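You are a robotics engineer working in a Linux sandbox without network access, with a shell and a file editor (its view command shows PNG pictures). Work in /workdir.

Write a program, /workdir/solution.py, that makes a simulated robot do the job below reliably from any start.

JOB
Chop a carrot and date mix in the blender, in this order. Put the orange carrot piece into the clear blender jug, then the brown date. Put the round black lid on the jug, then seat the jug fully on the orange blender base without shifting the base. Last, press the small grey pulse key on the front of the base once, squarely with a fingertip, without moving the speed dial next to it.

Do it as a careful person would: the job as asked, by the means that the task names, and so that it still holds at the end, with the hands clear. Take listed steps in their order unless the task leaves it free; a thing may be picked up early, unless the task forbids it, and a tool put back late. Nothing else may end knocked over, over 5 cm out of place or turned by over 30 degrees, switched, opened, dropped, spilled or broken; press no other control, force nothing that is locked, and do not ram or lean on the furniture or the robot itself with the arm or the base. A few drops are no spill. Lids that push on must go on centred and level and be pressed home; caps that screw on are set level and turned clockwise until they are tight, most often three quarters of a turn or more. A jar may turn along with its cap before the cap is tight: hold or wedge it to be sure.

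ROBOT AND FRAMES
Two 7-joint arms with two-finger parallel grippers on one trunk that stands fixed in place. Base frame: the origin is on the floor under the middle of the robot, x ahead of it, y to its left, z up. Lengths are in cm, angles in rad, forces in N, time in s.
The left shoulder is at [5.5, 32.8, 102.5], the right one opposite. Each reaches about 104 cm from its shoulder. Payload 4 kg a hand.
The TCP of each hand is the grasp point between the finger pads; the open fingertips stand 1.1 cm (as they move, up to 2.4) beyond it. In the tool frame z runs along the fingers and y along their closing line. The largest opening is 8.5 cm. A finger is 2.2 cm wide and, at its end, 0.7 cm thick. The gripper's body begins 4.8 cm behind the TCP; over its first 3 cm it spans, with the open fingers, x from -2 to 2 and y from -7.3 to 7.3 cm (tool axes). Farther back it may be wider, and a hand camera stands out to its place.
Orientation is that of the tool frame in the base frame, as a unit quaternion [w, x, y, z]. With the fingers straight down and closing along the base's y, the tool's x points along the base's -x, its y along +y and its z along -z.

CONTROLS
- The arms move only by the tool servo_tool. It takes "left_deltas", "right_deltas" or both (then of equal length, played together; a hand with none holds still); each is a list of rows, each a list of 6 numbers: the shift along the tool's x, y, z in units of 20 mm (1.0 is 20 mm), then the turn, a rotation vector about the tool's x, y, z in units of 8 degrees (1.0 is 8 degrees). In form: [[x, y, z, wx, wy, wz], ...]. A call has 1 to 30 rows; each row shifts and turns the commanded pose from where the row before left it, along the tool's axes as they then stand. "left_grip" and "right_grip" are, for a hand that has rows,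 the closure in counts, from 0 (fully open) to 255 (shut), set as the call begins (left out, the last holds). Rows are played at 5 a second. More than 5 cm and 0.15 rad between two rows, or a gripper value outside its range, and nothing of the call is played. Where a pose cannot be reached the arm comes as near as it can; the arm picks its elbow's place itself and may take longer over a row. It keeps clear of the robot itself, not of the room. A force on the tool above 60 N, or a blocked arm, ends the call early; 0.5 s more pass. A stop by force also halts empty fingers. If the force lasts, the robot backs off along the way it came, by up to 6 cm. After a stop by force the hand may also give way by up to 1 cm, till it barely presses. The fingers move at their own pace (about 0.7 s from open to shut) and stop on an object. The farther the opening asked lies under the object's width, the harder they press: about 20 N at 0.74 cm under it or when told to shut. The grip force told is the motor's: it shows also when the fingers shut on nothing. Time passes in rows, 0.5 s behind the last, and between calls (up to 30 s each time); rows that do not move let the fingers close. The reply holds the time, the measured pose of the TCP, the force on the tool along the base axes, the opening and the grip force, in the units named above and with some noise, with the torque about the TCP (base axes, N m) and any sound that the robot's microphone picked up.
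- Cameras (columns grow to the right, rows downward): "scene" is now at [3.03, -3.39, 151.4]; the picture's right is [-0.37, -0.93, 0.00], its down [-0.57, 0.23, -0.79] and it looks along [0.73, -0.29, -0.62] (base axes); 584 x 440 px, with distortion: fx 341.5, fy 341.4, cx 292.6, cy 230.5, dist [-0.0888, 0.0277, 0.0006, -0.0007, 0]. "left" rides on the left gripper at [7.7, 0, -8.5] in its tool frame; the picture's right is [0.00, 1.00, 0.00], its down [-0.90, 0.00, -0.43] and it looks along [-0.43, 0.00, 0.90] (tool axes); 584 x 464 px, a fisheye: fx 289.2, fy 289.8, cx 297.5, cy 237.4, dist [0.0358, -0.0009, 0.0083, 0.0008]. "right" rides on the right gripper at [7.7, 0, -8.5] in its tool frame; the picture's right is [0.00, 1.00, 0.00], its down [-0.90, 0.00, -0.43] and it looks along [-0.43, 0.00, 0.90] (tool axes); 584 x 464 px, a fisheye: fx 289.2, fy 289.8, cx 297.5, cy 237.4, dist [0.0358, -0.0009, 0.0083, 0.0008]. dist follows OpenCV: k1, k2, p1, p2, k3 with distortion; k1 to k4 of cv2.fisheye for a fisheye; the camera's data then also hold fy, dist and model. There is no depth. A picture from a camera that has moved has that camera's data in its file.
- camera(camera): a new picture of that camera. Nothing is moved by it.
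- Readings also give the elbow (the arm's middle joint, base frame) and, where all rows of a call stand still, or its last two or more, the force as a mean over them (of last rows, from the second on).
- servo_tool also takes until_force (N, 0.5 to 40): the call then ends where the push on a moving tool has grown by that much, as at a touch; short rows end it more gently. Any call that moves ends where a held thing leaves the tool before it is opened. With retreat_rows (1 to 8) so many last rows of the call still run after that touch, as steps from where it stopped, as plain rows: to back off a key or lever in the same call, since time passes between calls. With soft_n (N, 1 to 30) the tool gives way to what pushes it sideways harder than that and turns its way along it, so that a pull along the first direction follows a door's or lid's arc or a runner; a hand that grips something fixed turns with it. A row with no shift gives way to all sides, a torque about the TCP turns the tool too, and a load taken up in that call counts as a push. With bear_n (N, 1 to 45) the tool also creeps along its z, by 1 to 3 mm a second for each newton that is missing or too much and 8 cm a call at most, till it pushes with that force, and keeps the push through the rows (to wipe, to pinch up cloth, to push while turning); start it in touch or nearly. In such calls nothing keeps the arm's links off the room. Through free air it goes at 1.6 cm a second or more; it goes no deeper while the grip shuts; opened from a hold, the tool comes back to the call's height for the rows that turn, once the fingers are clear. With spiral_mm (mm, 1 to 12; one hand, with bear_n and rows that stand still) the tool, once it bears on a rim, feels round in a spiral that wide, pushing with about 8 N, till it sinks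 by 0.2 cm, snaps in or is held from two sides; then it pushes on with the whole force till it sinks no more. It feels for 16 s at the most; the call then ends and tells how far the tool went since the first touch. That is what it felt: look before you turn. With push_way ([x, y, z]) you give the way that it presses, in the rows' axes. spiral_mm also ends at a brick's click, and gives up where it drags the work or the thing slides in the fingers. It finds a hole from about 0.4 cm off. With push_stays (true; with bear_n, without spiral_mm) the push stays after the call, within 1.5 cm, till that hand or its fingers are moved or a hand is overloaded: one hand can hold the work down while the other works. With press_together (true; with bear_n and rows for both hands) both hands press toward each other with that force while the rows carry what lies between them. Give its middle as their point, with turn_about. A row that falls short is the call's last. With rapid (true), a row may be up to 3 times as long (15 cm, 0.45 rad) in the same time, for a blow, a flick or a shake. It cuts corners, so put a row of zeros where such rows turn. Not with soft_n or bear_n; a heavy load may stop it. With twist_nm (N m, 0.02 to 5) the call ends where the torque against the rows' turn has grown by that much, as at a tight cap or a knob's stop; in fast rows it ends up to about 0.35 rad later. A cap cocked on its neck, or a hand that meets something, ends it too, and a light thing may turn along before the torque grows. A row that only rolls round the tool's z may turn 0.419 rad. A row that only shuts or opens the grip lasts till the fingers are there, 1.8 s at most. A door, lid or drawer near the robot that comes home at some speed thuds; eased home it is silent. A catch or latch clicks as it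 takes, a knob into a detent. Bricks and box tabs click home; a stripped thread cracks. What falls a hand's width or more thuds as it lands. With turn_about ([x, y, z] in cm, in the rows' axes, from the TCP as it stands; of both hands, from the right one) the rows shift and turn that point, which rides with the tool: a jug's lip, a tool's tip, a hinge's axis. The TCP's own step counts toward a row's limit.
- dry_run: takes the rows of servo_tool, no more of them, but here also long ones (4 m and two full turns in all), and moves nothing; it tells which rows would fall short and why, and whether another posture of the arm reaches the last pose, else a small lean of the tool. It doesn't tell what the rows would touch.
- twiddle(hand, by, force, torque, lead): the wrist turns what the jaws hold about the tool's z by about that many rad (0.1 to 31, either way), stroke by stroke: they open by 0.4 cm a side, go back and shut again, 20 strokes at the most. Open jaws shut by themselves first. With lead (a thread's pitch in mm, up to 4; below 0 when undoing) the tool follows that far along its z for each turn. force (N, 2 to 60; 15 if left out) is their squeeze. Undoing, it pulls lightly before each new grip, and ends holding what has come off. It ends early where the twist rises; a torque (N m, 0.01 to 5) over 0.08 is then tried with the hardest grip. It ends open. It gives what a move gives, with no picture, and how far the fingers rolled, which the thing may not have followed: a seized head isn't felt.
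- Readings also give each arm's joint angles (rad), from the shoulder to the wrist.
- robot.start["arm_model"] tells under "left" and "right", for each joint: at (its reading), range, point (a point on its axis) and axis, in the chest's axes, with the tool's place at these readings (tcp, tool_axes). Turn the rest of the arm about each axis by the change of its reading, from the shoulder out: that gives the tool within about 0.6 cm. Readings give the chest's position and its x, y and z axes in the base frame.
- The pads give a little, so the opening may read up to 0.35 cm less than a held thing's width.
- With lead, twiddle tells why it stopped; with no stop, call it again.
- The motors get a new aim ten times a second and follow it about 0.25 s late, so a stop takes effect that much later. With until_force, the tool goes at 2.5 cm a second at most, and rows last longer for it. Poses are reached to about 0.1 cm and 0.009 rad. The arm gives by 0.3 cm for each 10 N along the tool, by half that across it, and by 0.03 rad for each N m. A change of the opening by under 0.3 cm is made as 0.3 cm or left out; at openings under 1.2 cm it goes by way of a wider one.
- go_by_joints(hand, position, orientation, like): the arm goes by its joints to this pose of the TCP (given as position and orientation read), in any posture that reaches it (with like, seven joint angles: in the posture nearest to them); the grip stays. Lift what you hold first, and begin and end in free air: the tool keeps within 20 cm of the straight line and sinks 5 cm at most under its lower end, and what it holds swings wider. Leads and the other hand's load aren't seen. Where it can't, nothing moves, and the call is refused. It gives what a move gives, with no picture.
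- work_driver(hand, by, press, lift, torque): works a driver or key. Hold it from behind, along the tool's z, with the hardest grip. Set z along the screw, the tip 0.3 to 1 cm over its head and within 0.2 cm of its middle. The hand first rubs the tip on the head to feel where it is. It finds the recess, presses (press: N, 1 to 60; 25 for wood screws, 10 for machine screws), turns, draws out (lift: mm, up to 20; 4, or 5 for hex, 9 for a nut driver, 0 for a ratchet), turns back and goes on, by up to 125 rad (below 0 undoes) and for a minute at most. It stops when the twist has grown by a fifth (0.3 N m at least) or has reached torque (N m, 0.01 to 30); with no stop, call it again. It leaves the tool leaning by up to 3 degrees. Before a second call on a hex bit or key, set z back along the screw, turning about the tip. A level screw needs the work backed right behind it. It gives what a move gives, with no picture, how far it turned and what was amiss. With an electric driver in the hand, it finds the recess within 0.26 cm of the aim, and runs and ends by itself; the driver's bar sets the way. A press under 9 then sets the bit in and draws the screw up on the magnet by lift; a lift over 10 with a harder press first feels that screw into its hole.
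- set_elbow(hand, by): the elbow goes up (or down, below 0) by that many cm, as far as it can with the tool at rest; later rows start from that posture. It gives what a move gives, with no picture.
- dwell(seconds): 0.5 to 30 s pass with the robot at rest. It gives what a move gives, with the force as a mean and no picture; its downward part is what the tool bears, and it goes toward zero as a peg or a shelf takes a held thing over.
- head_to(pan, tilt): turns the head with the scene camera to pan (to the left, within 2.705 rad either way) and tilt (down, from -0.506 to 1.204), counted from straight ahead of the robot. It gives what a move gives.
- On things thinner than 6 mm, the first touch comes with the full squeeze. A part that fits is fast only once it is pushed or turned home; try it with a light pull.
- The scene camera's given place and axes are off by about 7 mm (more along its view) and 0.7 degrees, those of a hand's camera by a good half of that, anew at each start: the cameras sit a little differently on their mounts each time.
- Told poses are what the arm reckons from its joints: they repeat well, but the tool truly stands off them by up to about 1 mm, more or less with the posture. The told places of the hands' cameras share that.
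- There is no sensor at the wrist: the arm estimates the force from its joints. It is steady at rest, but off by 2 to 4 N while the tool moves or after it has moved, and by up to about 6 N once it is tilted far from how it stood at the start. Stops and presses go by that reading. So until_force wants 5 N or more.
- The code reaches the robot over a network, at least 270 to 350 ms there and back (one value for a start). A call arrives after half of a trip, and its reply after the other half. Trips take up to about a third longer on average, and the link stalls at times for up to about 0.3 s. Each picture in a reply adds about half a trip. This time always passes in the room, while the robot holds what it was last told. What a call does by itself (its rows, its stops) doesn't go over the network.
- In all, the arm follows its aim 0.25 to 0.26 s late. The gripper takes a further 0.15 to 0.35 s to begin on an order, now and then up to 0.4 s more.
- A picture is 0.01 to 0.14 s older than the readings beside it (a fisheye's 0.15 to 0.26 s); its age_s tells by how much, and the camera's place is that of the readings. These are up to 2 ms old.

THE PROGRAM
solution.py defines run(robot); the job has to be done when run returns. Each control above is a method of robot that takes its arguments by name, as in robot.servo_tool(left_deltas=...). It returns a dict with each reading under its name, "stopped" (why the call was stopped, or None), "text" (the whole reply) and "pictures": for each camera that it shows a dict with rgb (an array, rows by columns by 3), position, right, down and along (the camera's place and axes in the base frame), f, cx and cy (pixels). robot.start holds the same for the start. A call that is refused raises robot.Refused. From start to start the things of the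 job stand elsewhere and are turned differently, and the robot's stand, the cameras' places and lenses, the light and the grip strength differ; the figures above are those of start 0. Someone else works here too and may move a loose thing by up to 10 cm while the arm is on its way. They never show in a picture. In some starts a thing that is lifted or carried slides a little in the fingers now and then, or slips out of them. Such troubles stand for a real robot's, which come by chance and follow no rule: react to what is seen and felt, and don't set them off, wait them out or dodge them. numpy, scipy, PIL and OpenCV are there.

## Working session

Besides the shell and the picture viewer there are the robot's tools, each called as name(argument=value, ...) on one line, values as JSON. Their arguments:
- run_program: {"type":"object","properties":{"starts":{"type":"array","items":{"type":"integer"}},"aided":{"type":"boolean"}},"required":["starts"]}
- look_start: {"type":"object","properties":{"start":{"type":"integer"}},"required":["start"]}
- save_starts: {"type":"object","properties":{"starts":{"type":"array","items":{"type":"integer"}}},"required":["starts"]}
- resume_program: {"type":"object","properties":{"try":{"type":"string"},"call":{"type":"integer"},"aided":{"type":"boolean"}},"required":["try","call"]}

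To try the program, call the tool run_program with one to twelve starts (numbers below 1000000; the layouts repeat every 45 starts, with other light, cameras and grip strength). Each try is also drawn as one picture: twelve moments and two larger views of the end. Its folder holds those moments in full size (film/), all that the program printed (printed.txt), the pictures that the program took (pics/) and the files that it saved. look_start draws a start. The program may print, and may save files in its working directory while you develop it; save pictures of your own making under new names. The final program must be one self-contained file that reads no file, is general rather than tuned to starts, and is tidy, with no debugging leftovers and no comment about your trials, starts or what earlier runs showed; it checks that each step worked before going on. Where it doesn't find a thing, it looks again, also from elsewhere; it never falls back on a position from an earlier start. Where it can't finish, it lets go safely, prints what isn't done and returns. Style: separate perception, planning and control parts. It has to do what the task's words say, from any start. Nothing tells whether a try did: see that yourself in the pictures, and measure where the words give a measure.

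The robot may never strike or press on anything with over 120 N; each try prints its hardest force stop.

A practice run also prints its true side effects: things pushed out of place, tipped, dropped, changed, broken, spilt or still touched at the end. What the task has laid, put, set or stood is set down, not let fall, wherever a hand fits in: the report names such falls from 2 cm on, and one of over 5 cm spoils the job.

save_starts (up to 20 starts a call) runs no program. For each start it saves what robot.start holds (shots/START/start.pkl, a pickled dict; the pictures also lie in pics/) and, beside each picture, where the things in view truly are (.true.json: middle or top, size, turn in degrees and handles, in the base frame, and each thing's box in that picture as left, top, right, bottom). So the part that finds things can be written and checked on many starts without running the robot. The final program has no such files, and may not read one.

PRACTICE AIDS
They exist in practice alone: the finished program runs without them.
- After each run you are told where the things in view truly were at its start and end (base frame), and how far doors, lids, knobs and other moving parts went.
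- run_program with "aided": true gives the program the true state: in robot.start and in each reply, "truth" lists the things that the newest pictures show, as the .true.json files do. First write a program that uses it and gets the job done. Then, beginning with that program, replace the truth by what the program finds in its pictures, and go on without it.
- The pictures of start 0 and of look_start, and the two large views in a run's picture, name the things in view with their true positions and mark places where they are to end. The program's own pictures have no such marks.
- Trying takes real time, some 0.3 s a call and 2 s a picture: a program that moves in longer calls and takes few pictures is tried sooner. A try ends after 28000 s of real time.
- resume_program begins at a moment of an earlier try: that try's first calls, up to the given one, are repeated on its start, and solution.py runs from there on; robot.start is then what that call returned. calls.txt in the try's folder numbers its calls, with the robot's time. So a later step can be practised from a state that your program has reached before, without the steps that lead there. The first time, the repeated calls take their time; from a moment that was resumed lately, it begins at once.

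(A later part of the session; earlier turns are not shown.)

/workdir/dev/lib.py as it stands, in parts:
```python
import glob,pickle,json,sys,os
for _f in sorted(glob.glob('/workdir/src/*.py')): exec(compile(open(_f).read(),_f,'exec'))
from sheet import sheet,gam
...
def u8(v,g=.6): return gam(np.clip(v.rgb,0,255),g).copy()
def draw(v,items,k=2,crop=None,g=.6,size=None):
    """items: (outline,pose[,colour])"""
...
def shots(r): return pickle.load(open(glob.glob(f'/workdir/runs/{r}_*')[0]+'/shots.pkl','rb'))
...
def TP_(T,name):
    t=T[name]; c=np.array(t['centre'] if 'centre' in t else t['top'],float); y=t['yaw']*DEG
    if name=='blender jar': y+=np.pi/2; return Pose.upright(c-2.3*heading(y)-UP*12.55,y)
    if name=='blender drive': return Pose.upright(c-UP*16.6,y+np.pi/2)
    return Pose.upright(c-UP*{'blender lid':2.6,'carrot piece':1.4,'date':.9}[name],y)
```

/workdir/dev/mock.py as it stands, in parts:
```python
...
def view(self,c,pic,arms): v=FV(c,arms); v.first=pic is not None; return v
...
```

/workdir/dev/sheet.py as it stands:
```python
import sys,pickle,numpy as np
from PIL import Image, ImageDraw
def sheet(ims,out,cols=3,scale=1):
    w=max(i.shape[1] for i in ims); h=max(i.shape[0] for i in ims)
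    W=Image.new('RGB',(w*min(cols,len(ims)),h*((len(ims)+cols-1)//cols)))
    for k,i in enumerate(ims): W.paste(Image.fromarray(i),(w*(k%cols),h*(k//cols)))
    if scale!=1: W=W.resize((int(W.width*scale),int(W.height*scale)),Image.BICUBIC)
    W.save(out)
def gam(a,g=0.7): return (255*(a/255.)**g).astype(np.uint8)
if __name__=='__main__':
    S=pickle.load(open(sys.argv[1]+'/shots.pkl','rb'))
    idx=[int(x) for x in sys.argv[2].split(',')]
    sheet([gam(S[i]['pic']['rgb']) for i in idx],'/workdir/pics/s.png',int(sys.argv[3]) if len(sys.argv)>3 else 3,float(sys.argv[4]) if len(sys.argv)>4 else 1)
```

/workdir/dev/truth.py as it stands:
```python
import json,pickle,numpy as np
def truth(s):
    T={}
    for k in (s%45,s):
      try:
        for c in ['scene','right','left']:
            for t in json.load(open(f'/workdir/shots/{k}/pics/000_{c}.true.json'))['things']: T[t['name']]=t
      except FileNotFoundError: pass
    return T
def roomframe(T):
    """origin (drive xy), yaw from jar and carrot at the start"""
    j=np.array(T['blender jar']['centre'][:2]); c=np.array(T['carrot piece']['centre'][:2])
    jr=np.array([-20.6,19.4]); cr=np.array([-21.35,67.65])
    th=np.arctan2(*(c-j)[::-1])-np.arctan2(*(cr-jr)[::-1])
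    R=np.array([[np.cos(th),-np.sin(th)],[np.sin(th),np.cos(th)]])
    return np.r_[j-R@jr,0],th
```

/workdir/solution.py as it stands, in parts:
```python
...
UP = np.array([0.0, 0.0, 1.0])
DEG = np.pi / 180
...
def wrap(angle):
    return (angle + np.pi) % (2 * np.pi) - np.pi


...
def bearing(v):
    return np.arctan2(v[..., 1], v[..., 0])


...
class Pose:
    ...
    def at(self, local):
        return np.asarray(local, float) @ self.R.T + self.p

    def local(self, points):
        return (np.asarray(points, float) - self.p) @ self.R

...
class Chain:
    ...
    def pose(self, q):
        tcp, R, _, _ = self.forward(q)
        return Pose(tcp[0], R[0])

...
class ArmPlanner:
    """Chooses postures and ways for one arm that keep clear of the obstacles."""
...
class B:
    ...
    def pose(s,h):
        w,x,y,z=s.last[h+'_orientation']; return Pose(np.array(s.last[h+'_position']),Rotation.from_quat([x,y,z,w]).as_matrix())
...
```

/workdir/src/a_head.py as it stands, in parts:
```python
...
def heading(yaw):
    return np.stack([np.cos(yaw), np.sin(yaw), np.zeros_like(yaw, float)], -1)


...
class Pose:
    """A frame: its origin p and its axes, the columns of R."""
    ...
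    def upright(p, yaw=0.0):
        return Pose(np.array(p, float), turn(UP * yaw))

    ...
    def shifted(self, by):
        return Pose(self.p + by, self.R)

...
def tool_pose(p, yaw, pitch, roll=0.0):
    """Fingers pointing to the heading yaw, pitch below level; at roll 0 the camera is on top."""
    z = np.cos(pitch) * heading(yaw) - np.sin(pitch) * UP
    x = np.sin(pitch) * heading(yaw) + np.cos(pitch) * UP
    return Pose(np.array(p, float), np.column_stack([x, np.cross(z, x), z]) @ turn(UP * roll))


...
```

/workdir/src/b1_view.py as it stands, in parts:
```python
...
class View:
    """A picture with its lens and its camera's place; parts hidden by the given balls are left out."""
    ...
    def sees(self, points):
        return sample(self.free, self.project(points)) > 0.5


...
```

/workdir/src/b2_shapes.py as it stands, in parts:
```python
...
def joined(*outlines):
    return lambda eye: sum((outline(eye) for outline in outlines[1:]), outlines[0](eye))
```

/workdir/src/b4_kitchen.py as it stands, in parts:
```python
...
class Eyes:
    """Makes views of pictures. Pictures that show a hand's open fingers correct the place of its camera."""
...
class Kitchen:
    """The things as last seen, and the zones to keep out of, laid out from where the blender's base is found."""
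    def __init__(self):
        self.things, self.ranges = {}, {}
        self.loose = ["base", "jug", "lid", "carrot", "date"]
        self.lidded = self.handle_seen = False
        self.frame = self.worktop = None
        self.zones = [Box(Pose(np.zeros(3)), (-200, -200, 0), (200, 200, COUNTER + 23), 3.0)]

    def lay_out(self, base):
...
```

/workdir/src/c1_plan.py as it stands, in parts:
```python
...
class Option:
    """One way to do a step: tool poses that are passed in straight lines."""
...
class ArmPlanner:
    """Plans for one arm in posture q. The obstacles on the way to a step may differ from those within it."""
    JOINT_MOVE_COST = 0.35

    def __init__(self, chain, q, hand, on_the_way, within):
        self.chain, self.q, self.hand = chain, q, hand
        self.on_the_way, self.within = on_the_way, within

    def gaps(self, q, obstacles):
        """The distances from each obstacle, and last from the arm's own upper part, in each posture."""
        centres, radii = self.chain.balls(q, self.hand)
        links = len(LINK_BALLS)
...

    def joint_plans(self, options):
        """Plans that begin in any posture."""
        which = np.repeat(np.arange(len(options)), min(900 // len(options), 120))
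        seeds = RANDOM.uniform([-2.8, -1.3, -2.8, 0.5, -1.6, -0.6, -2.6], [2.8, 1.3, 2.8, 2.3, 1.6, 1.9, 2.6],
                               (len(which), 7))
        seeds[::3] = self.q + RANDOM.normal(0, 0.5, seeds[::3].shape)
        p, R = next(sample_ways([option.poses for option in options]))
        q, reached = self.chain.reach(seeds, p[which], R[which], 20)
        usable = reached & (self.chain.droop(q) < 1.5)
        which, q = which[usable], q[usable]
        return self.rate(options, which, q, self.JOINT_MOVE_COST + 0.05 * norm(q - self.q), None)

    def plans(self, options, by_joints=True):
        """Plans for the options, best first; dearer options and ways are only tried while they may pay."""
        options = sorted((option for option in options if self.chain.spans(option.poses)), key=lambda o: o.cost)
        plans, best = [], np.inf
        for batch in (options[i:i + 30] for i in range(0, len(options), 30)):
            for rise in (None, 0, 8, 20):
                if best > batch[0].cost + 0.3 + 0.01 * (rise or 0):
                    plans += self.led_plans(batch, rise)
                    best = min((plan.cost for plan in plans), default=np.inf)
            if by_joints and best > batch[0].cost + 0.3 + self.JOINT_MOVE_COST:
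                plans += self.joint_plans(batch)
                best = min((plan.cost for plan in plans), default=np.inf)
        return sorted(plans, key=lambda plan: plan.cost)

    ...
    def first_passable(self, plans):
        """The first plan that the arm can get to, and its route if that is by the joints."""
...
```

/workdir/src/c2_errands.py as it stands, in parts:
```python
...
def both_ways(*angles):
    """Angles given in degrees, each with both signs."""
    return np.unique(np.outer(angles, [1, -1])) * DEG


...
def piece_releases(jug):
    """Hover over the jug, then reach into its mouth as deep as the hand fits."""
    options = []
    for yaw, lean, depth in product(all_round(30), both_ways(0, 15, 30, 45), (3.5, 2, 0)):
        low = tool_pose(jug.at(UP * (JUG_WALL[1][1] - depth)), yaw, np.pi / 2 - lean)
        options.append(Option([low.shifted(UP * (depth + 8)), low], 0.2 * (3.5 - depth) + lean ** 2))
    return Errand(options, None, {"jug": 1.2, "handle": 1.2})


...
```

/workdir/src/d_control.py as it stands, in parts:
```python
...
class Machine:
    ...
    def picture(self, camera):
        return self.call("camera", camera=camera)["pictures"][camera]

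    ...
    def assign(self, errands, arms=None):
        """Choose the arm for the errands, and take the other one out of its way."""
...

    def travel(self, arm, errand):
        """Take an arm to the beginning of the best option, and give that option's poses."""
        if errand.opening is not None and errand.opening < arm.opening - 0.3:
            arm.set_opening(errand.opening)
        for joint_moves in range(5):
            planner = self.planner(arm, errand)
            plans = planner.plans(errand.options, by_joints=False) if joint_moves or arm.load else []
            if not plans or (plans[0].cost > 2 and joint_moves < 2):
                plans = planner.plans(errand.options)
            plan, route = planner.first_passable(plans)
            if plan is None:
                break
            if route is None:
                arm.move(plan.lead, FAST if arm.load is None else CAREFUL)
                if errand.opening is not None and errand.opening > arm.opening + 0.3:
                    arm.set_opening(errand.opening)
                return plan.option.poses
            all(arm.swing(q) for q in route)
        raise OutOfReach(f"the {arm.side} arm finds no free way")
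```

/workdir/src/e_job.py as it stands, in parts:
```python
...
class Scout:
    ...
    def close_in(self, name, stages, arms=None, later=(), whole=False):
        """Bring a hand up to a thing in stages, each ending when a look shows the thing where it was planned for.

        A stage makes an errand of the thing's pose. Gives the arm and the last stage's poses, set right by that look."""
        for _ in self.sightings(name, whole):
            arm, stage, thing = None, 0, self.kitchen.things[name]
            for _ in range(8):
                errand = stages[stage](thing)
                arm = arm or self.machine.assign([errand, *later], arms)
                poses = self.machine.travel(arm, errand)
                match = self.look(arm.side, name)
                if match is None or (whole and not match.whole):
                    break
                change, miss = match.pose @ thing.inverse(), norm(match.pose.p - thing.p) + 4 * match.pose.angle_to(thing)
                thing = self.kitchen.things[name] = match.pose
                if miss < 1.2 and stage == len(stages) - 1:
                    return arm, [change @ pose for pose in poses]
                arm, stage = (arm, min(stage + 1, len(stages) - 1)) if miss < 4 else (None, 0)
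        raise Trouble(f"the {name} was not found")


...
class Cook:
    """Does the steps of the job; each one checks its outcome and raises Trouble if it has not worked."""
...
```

```bash
cd /workdir && python - <<'E'
def sub(p,*pairs):
    p='/workdir/src/'+p; s=open(p).read()
    for a,b in zip(pairs[::2],pairs[1::2]):
        assert s.count(a)==1,(p,a,s.count(a)); s=s.replace(a,b)
    open(p,'w').write(s)
open('/workdir/dev/ed.py','w').write('''def sub(p,*pairs):
    p=p if p[0]=='/' else '/workdir/src/'+p; s=open(p).read()
    for a,b in zip(pairs[::2],pairs[1::2]):
        assert s.count(a)==1,(p,a,s.count(a)); s=s.replace(a,b)
    open(p,'w').write(s)
def block(p,start,end,new):
    p='/workdir/src/'+p; s=open(p).read(); assert s.count(start)==1,(start,s.count(start)); a=s.index(start); b=s.index(end,a+1) if end else len(s)
    open(p,'w').write(s[:a]+new+s[b:])
''')
sub('b4_kitchen.py','COUNTER + 23), 3.0','COUNTER + 18), 2.0')
sub('c1_plan.py','    JOINT_MOVE_COST = 0.35\n','','def joint_plans(self, options):','def joint_plans(self, options, cost):','self.JOINT_MOVE_COST + 0.05','cost + 0.05','def plans(self, options, by_joints=True):','def plans(self, options, joint_cost=0.5):','if by_joints and best > batch[0].cost + 0.3 + self.JOINT_MOVE_COST','if best > batch[0].cost + 0.2 + joint_cost','self.joint_plans(batch)','self.joint_plans(batch, joint_cost)')
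sub('d_control.py','def travel(self, arm, errand):','def travel(self, arm, errand, joint_cost=0.5):','''        for joint_moves in range(5):
            planner = self.planner(arm, errand)
            plans = planner.plans(errand.options, by_joints=False) if joint_moves or arm.load else []
            if not plans or (plans[0].cost > 2 and joint_moves < 2):
                plans = planner.plans(errand.options)
            plan, route = planner.first_passable(plans)
''','''        for routes in range(5):
            planner = self.planner(arm, errand)
            plan, route = planner.first_passable(planner.plans(errand.options, joint_cost + routes + (arm.load is not None)))
''')
sub('e_job.py','''                arm = arm or self.machine.assign([errand, *later], arms)
                poses = self.machine.travel(arm, errand)
''','''                arm, joint_cost = (arm, 2.0) if arm else (self.machine.assign([errand, *later], arms), 0.5)
                poses = self.machine.travel(arm, errand, joint_cost)
''','by_joints=False','joint_cost=np.inf')
sub('c2_errands.py','''both_ways(0, 15, 30, 45), (3.5, 2, 0)):
        low = tool_pose(jug.at(UP * (JUG_WALL[1][1] - depth)), yaw, np.pi / 2 - lean)
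        options.append(Option([low.shifted(UP * (depth + 8)), low], 0.2 * (3.5 - depth) + lean ** 2))''','''both_ways(0, 15, 30, 45, 57), (3.5, 2, 0)):
        low = tool_pose(jug.at(UP * (JUG_WALL[1][1] - depth)) - lean * heading(yaw), yaw, np.pi / 2 - lean)
        options.append(Option([low.shifted(UP * (depth + 7.5)), low], 0.15 * (3.5 - depth) + 0.7 * lean ** 2))''')
E
cd dev; export OMP_NUM_THREADS=1; (BLIND=1 python mock.py $(seq 0 2 44) > o0.txt 2>&1 &  BLIND=1 python mock.py $(seq 1 2 44) > o1.txt 2>&1; wait); cat o0.txt o1.txt | sed "s/'//g" | paste -sd' ' | sed 's/\] /]\n/g; s/  */ /g' | cut -c1-260
```

```text
0 3 Done. lrlrrr {servo: 61, joints: 9, pics: 20} t 216 cpu 17 gap (2.0, right, 6, pulse) [0.2, 1.5, 2.9, 0.6, 2.3, 2.0]
2 48 Done. llllll {servo: 61, joints: 2, pics: 20} t 201 cpu 12 gap (0.9, left, 2, date) [0, 1.6, 1.9, 0.4, 1.4, 1.3]
4 7 Done. lrrrrr {servo: 59, joints: 11, pics: 20} t 208 cpu 15 gap (1.9, right, 6, pulse) [0, 1.6, 1.8, 0.4, 2.2, 1.8]
6 47 Done. lllllr {servo: 62, joints: 6, pics: 20} t 218 cpu 10 gap (1.9, right, 6, pulse) [0, 0.9, 0.7, 0.5, 1.4, 2.0]
8 6 Done. lrrrrr {servo: 59, joints: 10, pics: 20} t 207 cpu 14 gap (1.9, right, 6, pulse) [0.2, 1.6, 1.7, 0.5, 2.2, 1.9]
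10 1 Done. lrrrrr {servo: 60, joints: 12, pics: 21} t 206 cpu 15 gap (1.9, right, 6, pulse) [0, 1.6, 2.4, 0.4, 2.2, 1.8]
12 1 Done. lrrrrr {servo: 60, joints: 7, pics: 20} t 205 cpu 12 gap (1.9, right, 6, pulse) [0, 1.5, 0.3, 0.6, 2.4, 1.9]
14 6 Done. lrrrrr {servo: 59, joints: 8, pics: 20} t 206 cpu 12 gap (1.9, right, 6, pulse) [0.1, 1.8, 1.7, 0.4, 2.2, 2.0]
16 -6 Done. lrrrrr {servo: 60, joints: 7, pics: 20} t 206 cpu 11 gap (1.9, right, 6, pulse) [0, 1.6, 0.5, 0.6, 2.3, 1.9]
18 2 Done. lrrrrr {servo: 59, joints: 11, pics: 20} t 202 cpu 16 gap (1.9, right, 6, pulse) [0, 1.5, 1.6, 0.4, 2.3, 1.8]
20 6 Done. lrrrrr {servo: 62, joints: 6, pics: 20} t 209 cpu 13 gap (1.9, right, 6, pulse) [0, 1.7, 1.3, 0.6, 2.2, 1.9]
22 0 Done. lrrrrr {servo: 60, joints: 6, pics: 20} t 203 cpu 11 gap (1.9, right, 6, pulse) [0, 1.5, 0.6, 0.5, 2.3, 1.8]
24 2 Done. lrrrrr {servo: 61, joints: 3, pics: 20} t 200 cpu 11 gap (1.9, right, 6, pulse) [0, 1.2, 0.9, 0.4, 2.2, 1.7]
26 -41 Done. lrrrrr {servo: 68, joints: 10, pics: 22} t 233 cpu 20 gap (1.3, right, 2, carrot) [0, 1.3, 1.6, 0.4, 2.0, 1.7]
28 -4 Done. lrrrrr {servo: 60, joints: 8, pics: 20} t 210 cpu 13 gap (1.9, right, 6, pulse) [0, 0.6, 1.7, 0.6, 2.5, 1.9]
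30 1 Done. lrrrrr {servo: 62, joints: 11, pics: 21} t 222 cpu 12 gap (2.0, right, 4, pulse) [0.2, 1.3, 0.2, 0.4, 2.1, 1.9]
32 47 Trouble: the right arm finds no free way. Done. lllllr {servo: 61, joints: 4, pics: 20} t 208 cpu 13 gap (1.2, left, 2, carrot) [0, 1.6, 1.5, 0.4, 1.4, 1.9]
34 -5 Done. lrrrrr {servo: 60, joints: 6, pics: 20} t 212 cpu 12 gap (2.0, right, 6, pulse) [0, 1.4, 0.5, 0.4, 2.3, 1.9]
36 49 Done. llllll {servo: 60, joints: 3, pics: 20} t 196 cpu 9 gap (1.1, left, 2, carrot) [0, 1.6, 0.6, 0.5, 1.4, 1.6]
38 -3 Done. lrrrrr {servo: 59, joints: 9, pics: 20} t 206 cpu 14 gap (1.9, right, 6, pulse) [0, 1.7, 0.4, 0.5, 2.7, 1.8]
40 -3 Done. lrrrrr {servo: 60, joints: 6, pics: 20} t 201 cpu 12 gap (1.9, right, 6, pulse) [0, 1.5, 0.8, 0.5, 2.4, 1.9]
42 -42 Done. lrrrrr {servo: 69, joints: 5, pics: 22} t 233 cpu 18 gap (1.3, right, 2, carrot) [0, 1.1, 0.9, 0.4, 1.8, 1.8]
44 3 Done. lrrrrr {servo: 61, joints: 4, pics: 21} t 190 cpu 10 gap (1.9, right, 6, pulse) [0, 1.5, 1.6, 0.5, 2.1, 1.3]
1 -5 Done. lrrrrr {servo: 60, joints: 7, pics: 20} t 200 cpu 15 gap (1.9, right, 6, pulse) [0, 1.5, 1.0, 0.4, 2.3, 1.9]
3 -4 Done. lrrrrr {servo: 60, joints: 5, pics: 20} t 200 cpu 13 gap (1.9, right, 6, pulse) [0, 1.3, 0.6, 0.4, 2.4, 1.9]
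5 -1 Done. lrrrrr {servo: 60, joints: 8, pics: 20} t 207 cpu 13 gap (1.9, right, 6, pulse) [0, 1.5, 1.3, 0.7, 2.3, 1.9]
7 2 Done. lrrrrr {servo: 60, joints: 5, pics: 20} t 197 cpu 15 gap (1.9, right, 6, pulse) [0, 1.5, 1.8, 0.4, 2.2, 1.3]
9 1 Done. lrrrrr {servo: 59, joints: 11, pics: 20} t 203 cpu 16 gap (1.9, right, 6, pulse) [0, 1.6, 1.7, 0.4, 2.6, 1.8]
11 -5 Done. lrrrrr {servo: 61, joints: 9, pics: 21} t 216 cpu 13 gap (2.0, right, 6, pulse) [0, 1.3, 0.5, 0.4, 2.2, 1.9]
13 2 Done. lrrrrr {servo: 59, joints: 10, pics: 20} t 204 cpu 13 gap (1.9, right, 6, pulse) [0, 1.7, 1.0, 0.4, 2.3, 1.8]
15 40 Done. llllrr {servo: 62, joints: 2, pics: 20} t 210 cpu 11 gap (1.3, left, 2, carrot) [0, 1.5, 1.2, 0.4, 1.4, 1.9]
17 -3 Done. lrrrrr {servo: 60, joints: 6, pics: 20} t 203 cpu 12 gap (1.9, right, 6, pulse) [0, 1.3, 0.2, 0.4, 2.4, 1.9]
19 -2 Done. lrrrrr {servo: 60, joints: 6, pics: 20} t 207 cpu 16 gap (1.6, right, 14, date) [0, 1.2, 2.1, 0.4, 2.3, 1.9]
21 0 Done. lrrrrr {servo: 59, joints: 12, pics: 20} t 202 cpu 18 gap (1.9, right, 6, pulse) [0, 1.7, 1.7, 0.4, 2.7, 1.9]
23 -3 Done. lrrrrr {servo: 59, joints: 8, pics: 20} t 201 cpu 12 gap (1.9, right, 6, pulse) [0, 1.7, 1.0, 0.4, 2.4, 1.9]
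25 4 Done. lrrrrr {servo: 61, joints: 1, pics: 20} t 194 cpu 12 gap (1.9, right, 6, pulse) [0, 1.2, 0.7, 0.4, 2.2, 1.3]
27 42 Done. lllllr {servo: 60, joints: 7, pics: 20} t 213 cpu 11 gap (1.3, left, 2, carrot) [0, 1.4, 1.8, 0.5, 1.5, 1.9]
29 5 Done. lrrrrr {servo: 60, joints: 6, pics: 20} t 208 cpu 13 gap (1.9, right, 6, pulse) [0, 1.8, 1.2, 0.6, 2.2, 1.8]
31 7 Done. lrrrrr {servo: 60, joints: 8, pics: 20} t 195 cpu 12 gap (1.9, right, 6, pulse) [0, 1.4, 1.7, 0.4, 2.2, 1.7]
33 7 Done. lrrrrr {servo: 59, joints: 8, pics: 20} t 202 cpu 12 gap (1.9, right, 6, pulse) [0, 1.6, 1.7, 0.4, 1.9, 1.9]
35 52 Done. llllll {servo: 60, joints: 2, pics: 20} t 200 cpu 9 gap (1.3, left, 2, carrot) [0, 1.3, 0.7, 0.7, 1.4, 1.3]
37 0 Done. lrrrrr {servo: 59, joints: 10, pics: 20} t 202 cpu 16 gap (2.0, right, 6, pulse) [0, 1.4, 1.6, 0.4, 2.3, 1.9]
39 4 Done. lrrrrr {servo: 59, joints: 7, pics: 20} t 192 cpu 13 gap (1.9, right, 6, pulse) [0, 1.7, 1.6, 0.4, 2.1, 1.3]
41 -6 Done. lrrrrr {servo: 58, joints: 11, pics: 20} t 202 cpu 14 gap (1.9, right, 6, pulse) [0, 1.7, 1.6, 0.4, 2.4, 1.9]
43 2 Done. lrlrrr {servo: 62, joints: 9, pics: 21} t 204 cpu 14 gap (1.9, right, 6, pulse) [0, 1.4, 3.1, 0.5, 2.1, 1.8]
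```

```bash
cd /workdir && cat > dev/rec.py <<'E'


# ---------------- dev recorder
import pickle as _pk, time as _tm, builtins as _bi, io as _io
np.set_printoptions(precision=2, suppress=True, linewidth=200)
_run = run
class _R: pass
_S = _R(); _S.T = {}; _S.fresh = {}; _S.shots = []; _S.t = 0; _S.step = ''; _S.cook = None; _S.log = open('log.txt', 'w')
def _log(*a):
    _bi.print('%5.0f' % _S.t, *a, file=_S.log, flush=True)
def print(*a):
    _bi.print(*a); _log('PRINT', *a)
def _loc(p):
    F = _S.cook and _S.cook.kitchen.frame
    return np.round(F.local(p) if F else np.array(p), 1)
def _true(name, T):
    n = {'base': 'blender drive', 'jug': 'blender jar', 'lid': 'blender lid', 'carrot': 'carrot piece', 'date': 'date'}[name]
    if n not in T: return None
    t = T[n]; c = np.array(t['centre'] if 'centre' in t else t['top'], float); y = t['yaw'] * DEG
    if name == 'jug':
        y += np.pi / 2
        if 'blender beater' in T: return np.array(T['blender beater']['centre']), UP * 3.1, y, t['tilt']
        return c, np.array([2.3, 0, 12.55]), y, t['tilt']
    if name == 'base': return c, UP * 16.6, y + np.pi / 2, 0
    return c, UP * {'lid': 2.6, 'carrot': 1.4, 'date': .9}[name], y + {'lid': 0, 'carrot': 79, 'date': -4}[name] * DEG, t['tilt']
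def _err(name, m, T):
    if m is None: return 'none'
    s = 's%.2f n%d%s' % (m.support, m.seen, '' if m.whole else ' nohandle'); t = _true(name, T)
    if t is None: return s + ' at %s yaw %d tilt %.1f' % (_loc(m.pose.p), m.pose.yaw / DEG, m.pose.tilt / DEG)
    dy = wrap(m.pose.yaw - t[2]) / DEG
    if name in PIECES: dy = (dy + 90) % 180 - 90
    return s + ' err %s' % (m.pose.at(t[1]) - t[0]) + (' %.0fdeg' % dy if name != 'lid' else '') + (' tilt %.1f/%d' % (m.pose.tilt / DEG, t[3]) if m.pose.tilt > 1e-4 else '')
class _Proxy:
    def __init__(s, r): s.r = r; s.start = r.start; s.Refused = r.Refused; s.note(r.start)
    def note(s, rep):
        _S.t = rep.get('time', _S.t)
        if rep.get('truth') is not None and rep.get('pictures'):
            _S.fresh = {t['name']: t for t in rep['truth']}; _S.T.update(_S.fresh)
    def __getattr__(s, name):
        def f(**a):
            try: rep = getattr(s.r, name)(**a)
            except s.Refused as e: _log('REFUSED', name, str(e)[:200], np.array(a.get('like', []))); raise
            s.note(rep)
            h = a.get('hand') or ('left' if 'left_deltas' in a else 'right' if 'right_deltas' in a else None)
            if h:
                extra = [l[:130] for l in rep['text'].split('\n') if not l.startswith(('left_', 'right_', 'chest', 'head', 'time', 'left joints', 'right joints'))]
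                what = 'JOINTS err %.2f q %s' % (np.abs(np.array(rep[h + '_joint angles']) - a['like']).max(), np.array(a['like'])) if 'like' in a else 'servo %d %s' % (len(a.get(h + '_deltas', [])), ' '.join('%s=%s' % (k[-5:], v) for k, v in a.items() if 'deltas' not in k))
                _log('  ', h[0].upper(), what, _loc(rep[h + '_position']), 'F', np.array(rep[h + '_ft_force']), 'w', rep[h + '_gripper_width'], *(['!!'] + extra if extra else []))
            return rep
        return f
_v = Eyes.view
def _view(self, camera, picture, arms):
    v = _v(self, camera, picture, arms); v.number = len(_S.shots); v.T = _S.fresh; v.name = camera; K = _S.cook.kitchen
    P = lambda p: None if p is None else (p.p, p.R)
    pic = dict(picture); pic['rgb'] = cv2.imencode('.png', picture['rgb'])[1]
    _S.shots.append(dict(cam=camera, pic=pic, camera=P(v.camera), white=np.median(self.whites[camera], 0), blockers=np.array(v.blockers), T=_S.fresh, allT=dict(_S.T), step=_S.step, t=_S.t,
        things={k: P(p) for k, p in K.things.items()}, frame=P(K.frame), lidded=K.lidded, loose=list(K.loose), tools={a.side: P(a.pose) for a in arms}, w={a.side: a.opening for a in arms},
        loads={a.side: a.load and (a.load.name, P(a.load.grip)) for a in arms}))
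    _log('PIC', v.number, camera, 'eye', _loc(v.eye))
    return v
Eyes.view = _view
_f = Kitchen.find
def _find(self, name, view, *a, **k):
    m = _f(self, name, view, *a, **k)
    t = _true(name, view.T)
    if m is not None or (t is not None and view.sees(t[0])): _log('      see', view.number, view.name[0], name, _err(name, m, view.T))
    return m
Kitchen.find = _find
def _wrap(fn, name):
    def g(view, *a, **k):
        m = fn(view, *a, **k); _log('      HELD', view.number, fn.__name__, _err(name, m, view.T)); return m
    return g
find_held_lid = _wrap(find_held_lid, 'lid'); find_hooked_jug = _wrap(find_hooked_jug, 'jug')
_fp = ArmPlanner.first_passable
def _first(self, plans):
    p, r = _fp(self, plans)
    if p is None: _log('NOPLAN', len(plans)); return p, r
    F = _S.cook.kitchen.frame; R = (F.R.T if F else np.eye(3)) @ p.option.poses[0].R
    _log('plan', 'LR'[int(self.chain.shoulder[1] < 0)], 'cost %.2f (%.2f)' % (p.cost, p.option.cost), 'lead', p.lead and len(p.lead), 'route', r and len(r), 'yaw %d pitch %d' % (bearing(R[:, 2]) / DEG, -np.arcsin(R[2, 2].clip(-1, 1)) / DEG), p.postures[0])
    return p, r
ArmPlanner.first_passable = _first
_a = Cook.attempt
def _att(self, step, tries):
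    _S.cook = self; _S.step = getattr(step, '__name__', None) or step.args[0]; _log('=== STEP', _S.step); return _a(self, step, tries)
Cook.attempt = _att
def run(robot):
    t0 = _tm.time()
    try: _run(_Proxy(robot))
    finally:
        _pk.dump(_S.shots, open('shots.pkl', 'wb')); print('t %d real %d cpu %d pics %d' % (_S.t, _tm.time() - t0, _tm.process_time(), len(_S.shots)))
E
cat > dev/build.sh <<'E'
cd /workdir; if [ "$1" = final ]; then cat src/*.py > solution.py; else cat src/*.py dev/rec.py $1 > solution.py; fi; python -c "import ast;ast.parse(open('/workdir/solution.py').read())"; wc -l solution.py
E
sh dev/build.sh
```

```text
1868 solution.py
```

run_program(starts=[1], aided=true)

```text
start 1: the program ran to its end; ended at 224 s after 93 calls; force stops 0; side effects: none; picture: runs/017_start1/film.png
truly, at the start (base frame, cm): carrot piece middle [61.1, -1.4, 86.3], turned 175.0 degrees; blender jar middle [57.4, -49.5, 97.5], turned 130.0 degrees; date middle [66.8, 8.9, 85.8], turned 158.0 degrees; blender lid middle [60.0, -18.9, 87.5], turned 83.0 degrees; blender pulse key middle [65.3, -73.7, 96.4], slid to -0.0 (shut 0.0, open 0.4); blender speed dial middle [65.2, -67.5, 95.7], turned to 0.0 degrees (shut 0.0, open 100.0); blender beater middle [59.1, -48.1, 88.0], turned to -0.0 degrees (shut 0.0, open 360.0); faceted water tumbler middle [76.2, 35.4, 93.8], turned 175.0 degrees; juicer switch middle [73.4, -45.5, 91.5], turned to -0.0 degrees (shut 0.0, open 44.0)
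truly, at the end (base frame, cm): carrot piece middle [61.1, -1.2, 86.3], turned 173.0 degrees; blender jar middle [13.0, -28.3, 12.5], turned 35.0 degrees; date middle [66.8, 8.9, 85.8], turned 158.0 degrees; blender lid middle [60.0, -18.9, 87.5], turned 83.0 degrees; blender jar mouth top [14.3, -30.2, 25.0], turned 35.0 degrees; blender drive top [76.1, -70.7, 101.5], turned -95.0 degrees; blender speed dial middle [65.2, -67.5, 95.7], turned to 0.0 degrees (shut 0.0, open 100.0); steel table spoon middle [76.2, -12.5, 94.1], turned -5.0 degrees; steel table spoon middle [80.4, -7.9, 94.1], turned -77.0 degrees; faceted water tumbler middle [76.2, 35.4, 93.8], turned 175.0 degrees; faceted water tumbler middle [84.2, 29.5, 93.8], turned 175.0 degrees; cutlery basket middle [81.5, -13.0, 91.5], turned 175.0 degrees; steel table spoon middle [79.4, -17.8, 94.1], turned 67.0 degrees; steel table spoon middle [86.0, -10.3, 94.0], turned -149.0 degrees; faceted water tumbler middle [79.3, 44.9, 93.8], turned 175.0 degrees; steel table spoon middle [85.4, -16.4, 94.0], turned 139.0 degrees
truly, parts that move: blender pulse key slides from 0 (shut) to 4 (open) mm: -0 at the start, -0 to -0 on the way, -0 at the end; blender speed dial turns from 0 (shut) to 100 (open) degrees: 0 at the start, 0 to 0 on the way, 0 at the end; blender beater turns from 0 (shut) to 360 (open) degrees: -0 at the start, -0 to -0 on the way, -0 at the end; juicer switch turns from 0 (shut) to 44 (open) degrees: -0 at the start, -0 to -0 on the way, -0 at the end
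Trouble: the jug was not found.
Trouble: neither arm finds room for it.
Trouble: neither arm finds room for it.
Trouble: neither arm finds room for it.
Trouble: neither arm finds room for it.
Not done: put the carrot into the jug; put the date into the jug; put the lid on; seat the jug on the base; press the pulse key.
t 223 real 488 cpu 35 pics 38
```

View /workdir/runs/017_start1/film.png

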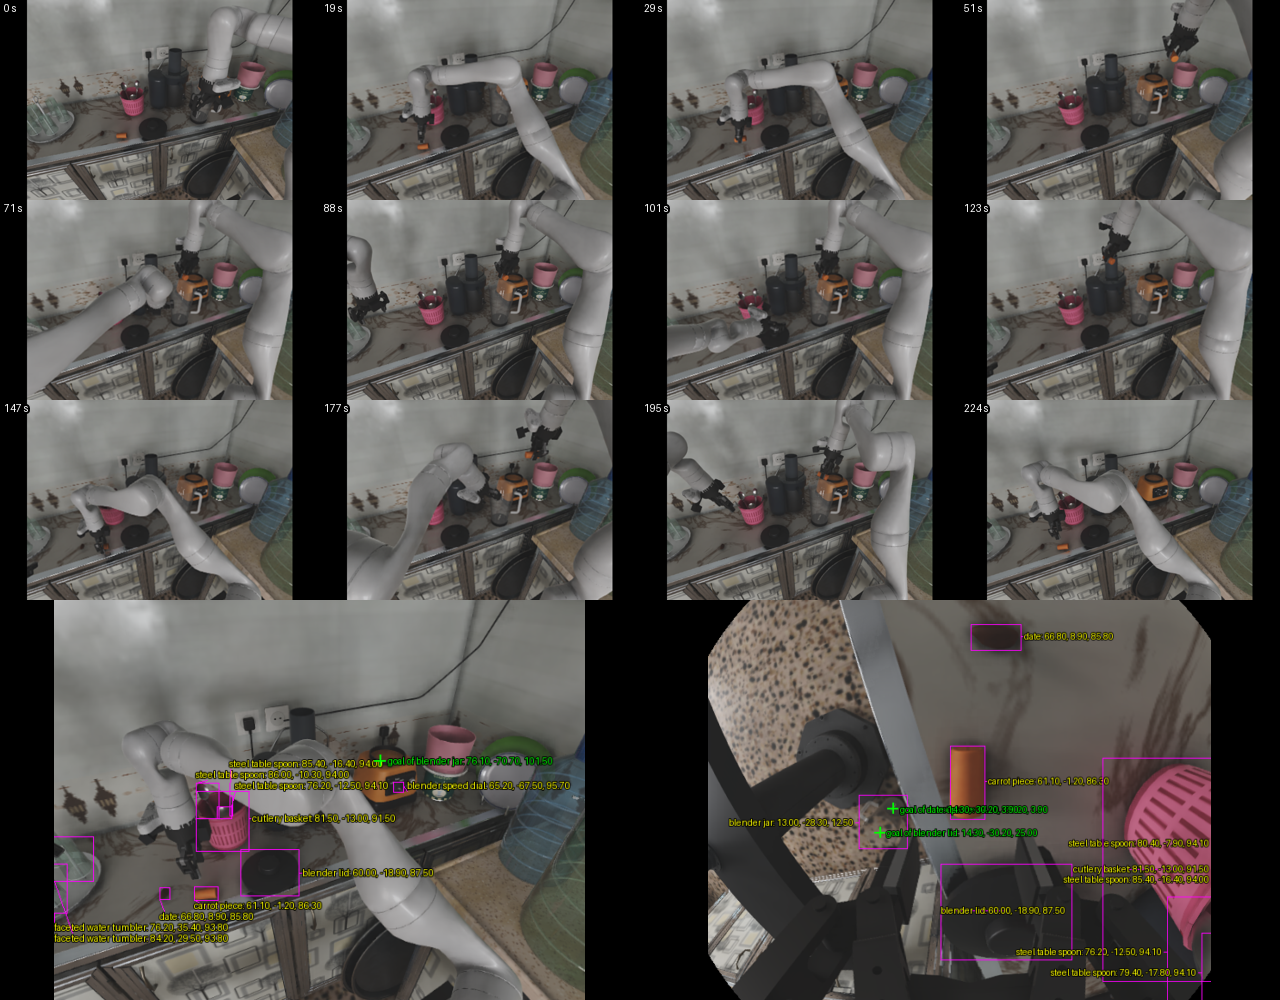

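```bash
cd /workdir; head -75 runs/017_start1/log.txt | sed 's/  */ /g' | cut -c1-170
```

```text
 0 === STEP survey
 0 PIC 0 scene eye [ 3. -3.3 151.4]
 0 PIC 1 right eye [ 29.9 -33.7 120.9]
 0 PIC 2 left eye [ 30.2 33.5 121.5]
 0 plan R cost -0.23 (-0.28) lead 1 route None yaw -21 pitch 50 [-0.92 0.11 -1.41 1.57 0.68 1.12 2.14]
 3 R servo 8 [ 53.5 -28.6 120.2] F [ 2. -0.1 -2.1] w 8.51
 4 PIC 3 scene eye [ 2.9 -3.3 151.1]
 4 PIC 4 right eye [ 43.4 -24.8 121.4]
 4 see 3 s base s0.98 n167 err [ 0.55 -3.19 0.77] -1deg
 4 see 4 r base s0.87 n160 err [-0.04 -0.15 -0.25] -0deg
 4 see 0 s jug s0.68 n88 err [ 0.9 -2.9 0.13] -83deg
 4 see 1 r jug s0.83 n94 err [-0.03 -0.02 -0.26] 1deg
 4 see 3 s jug s0.75 n158 err [ 0.67 -2.76 0.38] 1deg
 4 see 4 r jug s0.65 n164 err [-0.08 0.08 -0.05] 0deg
 4 see 0 s lid s0.82 n48 err [ 1.11 -2.43 0.06]
 4 see 1 r lid s0.78 n37 err [-0.28 -0.01 -0.06]
 4 see 2 l lid s0.85 n48 err [-0.07 0.03 -0.08]
 4 see 3 s lid s0.79 n48 err [ 1.09 -2.43 0.06]
 4 see 4 r lid s0.96 n26 err [-0.29 -0.05 -0.03]
 4 see 0 s carrot s0.98 n1006 err [ 1. -2.11 0. ] -2deg
 4 see 1 r carrot s0.75 n899 err [-0.25 0.2 0. ] 3deg
 4 see 2 l carrot s0.97 n1176 err [-0.22 -0.1 0. ] -3deg
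 4 see 3 s carrot s0.97 n1020 err [ 0.95 -2.1 0. ] -2deg
 4 see 0 s date s0.49 n24 err [ 1.35 -2.15 0. ] 2deg
 4 see 1 r date s0.53 n24 err [-0.08 -0.05 0. ] -9deg
 4 see 3 s date s0.50 n24 err [ 1.4 -2.19 0. ] 2deg
 10 === STEP carrot
 14 R servo 7 _grip=63 [-27.7 42.6 35.2] F [ 1.9 0.2 -1.5] w 6.44
 14 plan R cost 0.42 (0.10) lead 1 route None yaw 77 pitch 77 [ 0.04 0.86 -0.88 1.13 0.54 1.22 0.44]
 19 R servo 16 [-23.7 68.7 10.7] F [ 2.1 0.1 -0.2] w 6.44
 19 PIC 5 right eye [-22.6 74.2 20. ]
 19 see 5 r lid none
 19 see 5 r carrot s0.97 n724 err [-0.18 -0.14 -0. ] -3deg
 19 see 5 r date s0.44 n24 err [-0.02 -0. 0. ] -8deg
 24 R servo 18 force=8.0 [-23.2 70.2 2.8] F [2.3 1.1 0.3] w 6.44
 27 R servo 7 _grip=255 [-23.2 70.2 2.8] F [2.1 1. 0.4] w 2.79
 29 R servo 6 [-23.2 70.2 8.8] F [ 0.1 -0.9 -1. ] w 2.79
 29 plan R cost 1.40 (0.05) lead 1 route None yaw 35 pitch 75 [-0.77 0.59 -0.9 0.84 0.32 1.66 0.6 ]
 38 R servo 30 [-21. 31.7 28.3] F [-0.4 1.7 -1.3] w 2.79
 40 R servo 8 [-20.5 23.8 32.4] F [ 0.1 0.1 -0.8] w 2.79
 40 PIC 6 right eye [-16.4 26.9 42. ]
 40 see 6 r base s0.62 n169 err [-0.09 0.07 0.04] 0deg
 40 see 6 r jug none
 40 see 6 r lid s0.75 n48 err [-0.09 -0.1 -0.08]
 40 see 6 r date s0.36 n24 err [ 0.29 -0.71 0. ] -26deg
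 40 PIC 7 scene eye [-80.9 61.2 66.8]
 40 see 7 s base s0.92 n165 err [-0.01 -2.8 0.93] -1deg
 40 see 7 s jug s0.78 n161 err [ 0.38 -2.66 0.41] 1deg
 40 see 7 s lid s0.81 n48 err [ 0.81 -2.45 0.05]
 40 see 7 s date s0.51 n24 err [ 1.06 -2.23 0. ] 4deg
 40 plan R cost 0.14 (0.05) lead 1 route None yaw 5 pitch 75 [-0.71 0.49 -0.76 0.96 0.32 1.54 0.08]
 46 R servo 10 [-20.4 23.9 32.4] F [ 0.9 -1.1 -0.3] w 2.79
 46 PIC 8 right eye [-15.4 24.5 42. ]
 46 see 8 r base s0.57 n168 err [-0.04 -0.09 -0.21] 0deg
 46 see 8 r jug none
 46 see 8 r lid s0.77 n48 err [-0.13 -0.22 -0.05]
 46 see 8 r date s0.36 n24 err [ 14.62 -11.28 0. ] -48deg
 46 plan R cost 0.19 (0.15) lead 1 route None yaw -19 pitch 59 [-1.12 0. -0.66 1.11 -0.01 1.51 0.02]
 50 R servo 15 [-33.9 19. 46.8] F [ 1.6 -0.2 -0.8] w 2.79
 50 plan L cost 0.37 (0.10) lead 1 route None yaw -54 pitch 50 [ 0.84 0.87 -0.52 0.51 0.43 1.11 -0.04]
 57 L servo 25 [-29.3 36.3 29.1] F [ 0.3 0.6 -0.3] w 8.51
 57 PIC 9 left eye [-29.3 36.2 40.3]
 57 see 9 l base s0.84 n133 err [ 0.08 -0.23 -0.09] 0deg
 57 see 9 l jug s0.70 n155 err [ 0.05 -0.06 0.08] -0deg
 57 see 9 l lid none
 57 plan L cost 0.28 (0.20) lead 1 route None yaw -44 pitch 59 [ 0.34 0.02 -0.54 1.56 0.02 1.04 -0.01]
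 62 L servo 13 [-47.6 66.2 32.7] F [ 0.2 0.6 -1.6] w 8.51
 62 plan R cost 0.15 (0.05) lead 1 route None yaw 5 pitch 75 [-0.7 0.49 -0.76 0.95 0.32 1.55 0.08]
 66 R servo 15 [-20.3 23.8 32.6] F [-0.5 -0.6 -0.5] w 2.79
 66 PIC 10 right eye [-15.3 24.5 42.2]
 66 see 10 r base s0.70 n95 err [ 0.04 -0.06 -0.15] 0deg
 66 see 10 r jug none
 66 see 10 r lid s0.76 n48 err [-0.12 -0.17 -0.04]
 66 see 10 r date s0.25 n24 err [27.99 -8.42 0. ] -76deg
 66 plan L cost 0.21 (0.10) lead 1 route None yaw -24 pitch 50 [ 0.93 0.8 -0.32 0.84 0.71 0.99 -0.8 ]
```

```bash
cd /workdir && awk '$1>=190' runs/017_start1/log.txt | grep -v -E "see .* (lid|date|base)" | sed 's/  */ /g' | cut -c1-190 | head -32; cat >> dev/lib.py <<'E'

class Shot:
    def __init__(s,d):
        s.__dict__.update(d); P=lambda x: None if x is None else Pose(*x)
        s.things={k:P(v) for k,v in d['things'].items()}; s.tools={k:P(v) for k,v in d['tools'].items()}; s.frame=P(d['frame']); s.camera=P(d['camera'])
    @property
    def picture(s): return dict(s.pic,rgb=cv2.imdecode(s.pic['rgb'],1))
    @property
    def view(s): return View(s.picture,s.camera,s.white,s.blockers)
    @property
    def kitchen(s):
        K=Kitchen(); s.frame and K.lay_out(s.frame); K.things=dict(s.things); K.lidded=s.lidded; return K
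    def true(s,n):
        T=s.allT
        if n=='jug' and 'blender beater' in s.T: return Pose.upright(np.array(T['blender beater']['centre'])-3.1*UP,(T['blender jar']['yaw']+90)*DEG)
        return TP_(T,{'base':'blender drive','jug':'blender jar','lid':'blender lid','carrot':'carrot piece','date':'date'}[n])
def rec(r): return [Shot(d) for d in shots('%03d'%int(r))]
E
cd dev; cat > t1.py <<'E'
from lib import *
S=rec(17); body=joined(foot_outline,wall_outline,rim_outline,handle_outline)
sheet([u8(S[8].view),draw(S[8].view,[(body,S[8].true('jug'))],1)],'../pics/s.png',2,1.3)
E
python t1.py
```

```text
 193 L servo 10 [-19.2 72.2 25.8] F [0.5 1.3 0.8] w 8.51
 193 PIC 34 left eye [-24.9 80.1 31.4]
 193 PIC 35 scene eye [-80.9 61.2 66.8]
 193 see 35 s jug s0.76 n161 err [ 0.45 -2.81 0.33] 1deg
 193 plan R cost 0.05 (0.05) lead 1 route None yaw 35 pitch 75 [-0.34 0.48 0.13 0.86 -0.28 1.65 0.93]
 198 R servo 2 [-20.2 23.3 32.2] F [ 0.9 -0.2 -0.4] w 2.83
 198 PIC 36 right eye [-16.1 26.5 41.8]
 198 see 36 r jug none
 198 plan L cost 0.05 (0.00) lead 1 route None yaw -54 pitch 70 [ 0.15 0.65 0.42 0.83 2.56 -1.57 1.18]
 202 L servo 10 [-19.2 97.2 25.9] F [-0.2 -1.2 -0.2] w 8.51
 202 PIC 37 left eye [-24.9 105. 31.5]
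 202 see 37 l jug s0.48 n90 nohandle err [34.25 8.7 -0.03] -1deg
 202 PRINT Trouble: neither arm finds room for it.
 202 plan R cost 0.05 (0.00) lead 1 route None yaw -139 pitch 89 [ 0.5 0.88 -0.04 0.88 0.03 1.38 0.69]
 211 R servo 30 [-22.7 61.2 12.4] F [ 1.6 -0.5 0.6] w 2.83 !! heard: thud
 213 R servo 8 [-23.2 70.3 7.6] F [ 0.9 0.4 -0.8] w 2.83
 216 R servo 12 force=12.0 [-23.3 70.3 2.6] F [ 0.6 -1.8 4.1] w 2.83
 220 R servo 7 _grip=110 [-23.3 70.3 2.6] F [ 1.1 -1.5 1. ] w 4.88
 222 R servo 8 [-23.3 70.3 12.4] F [-0.2 0.6 -0.1] w 4.88
 223 R servo 2 [-23.3 70.3 12.6] F [-0.1 0.9 -0.4] w 4.88
 223 PRINT Trouble: neither arm finds room for it.
 223 PRINT Trouble: neither arm finds room for it.
 223 PRINT Trouble: neither arm finds room for it.
 223 PRINT Not done: put the carrot into the jug; put the date into the jug; put the lid on; seat the jug on the base; press the pulse key.
 223 PRINT t 223 real 488 cpu 35 pics 38
```

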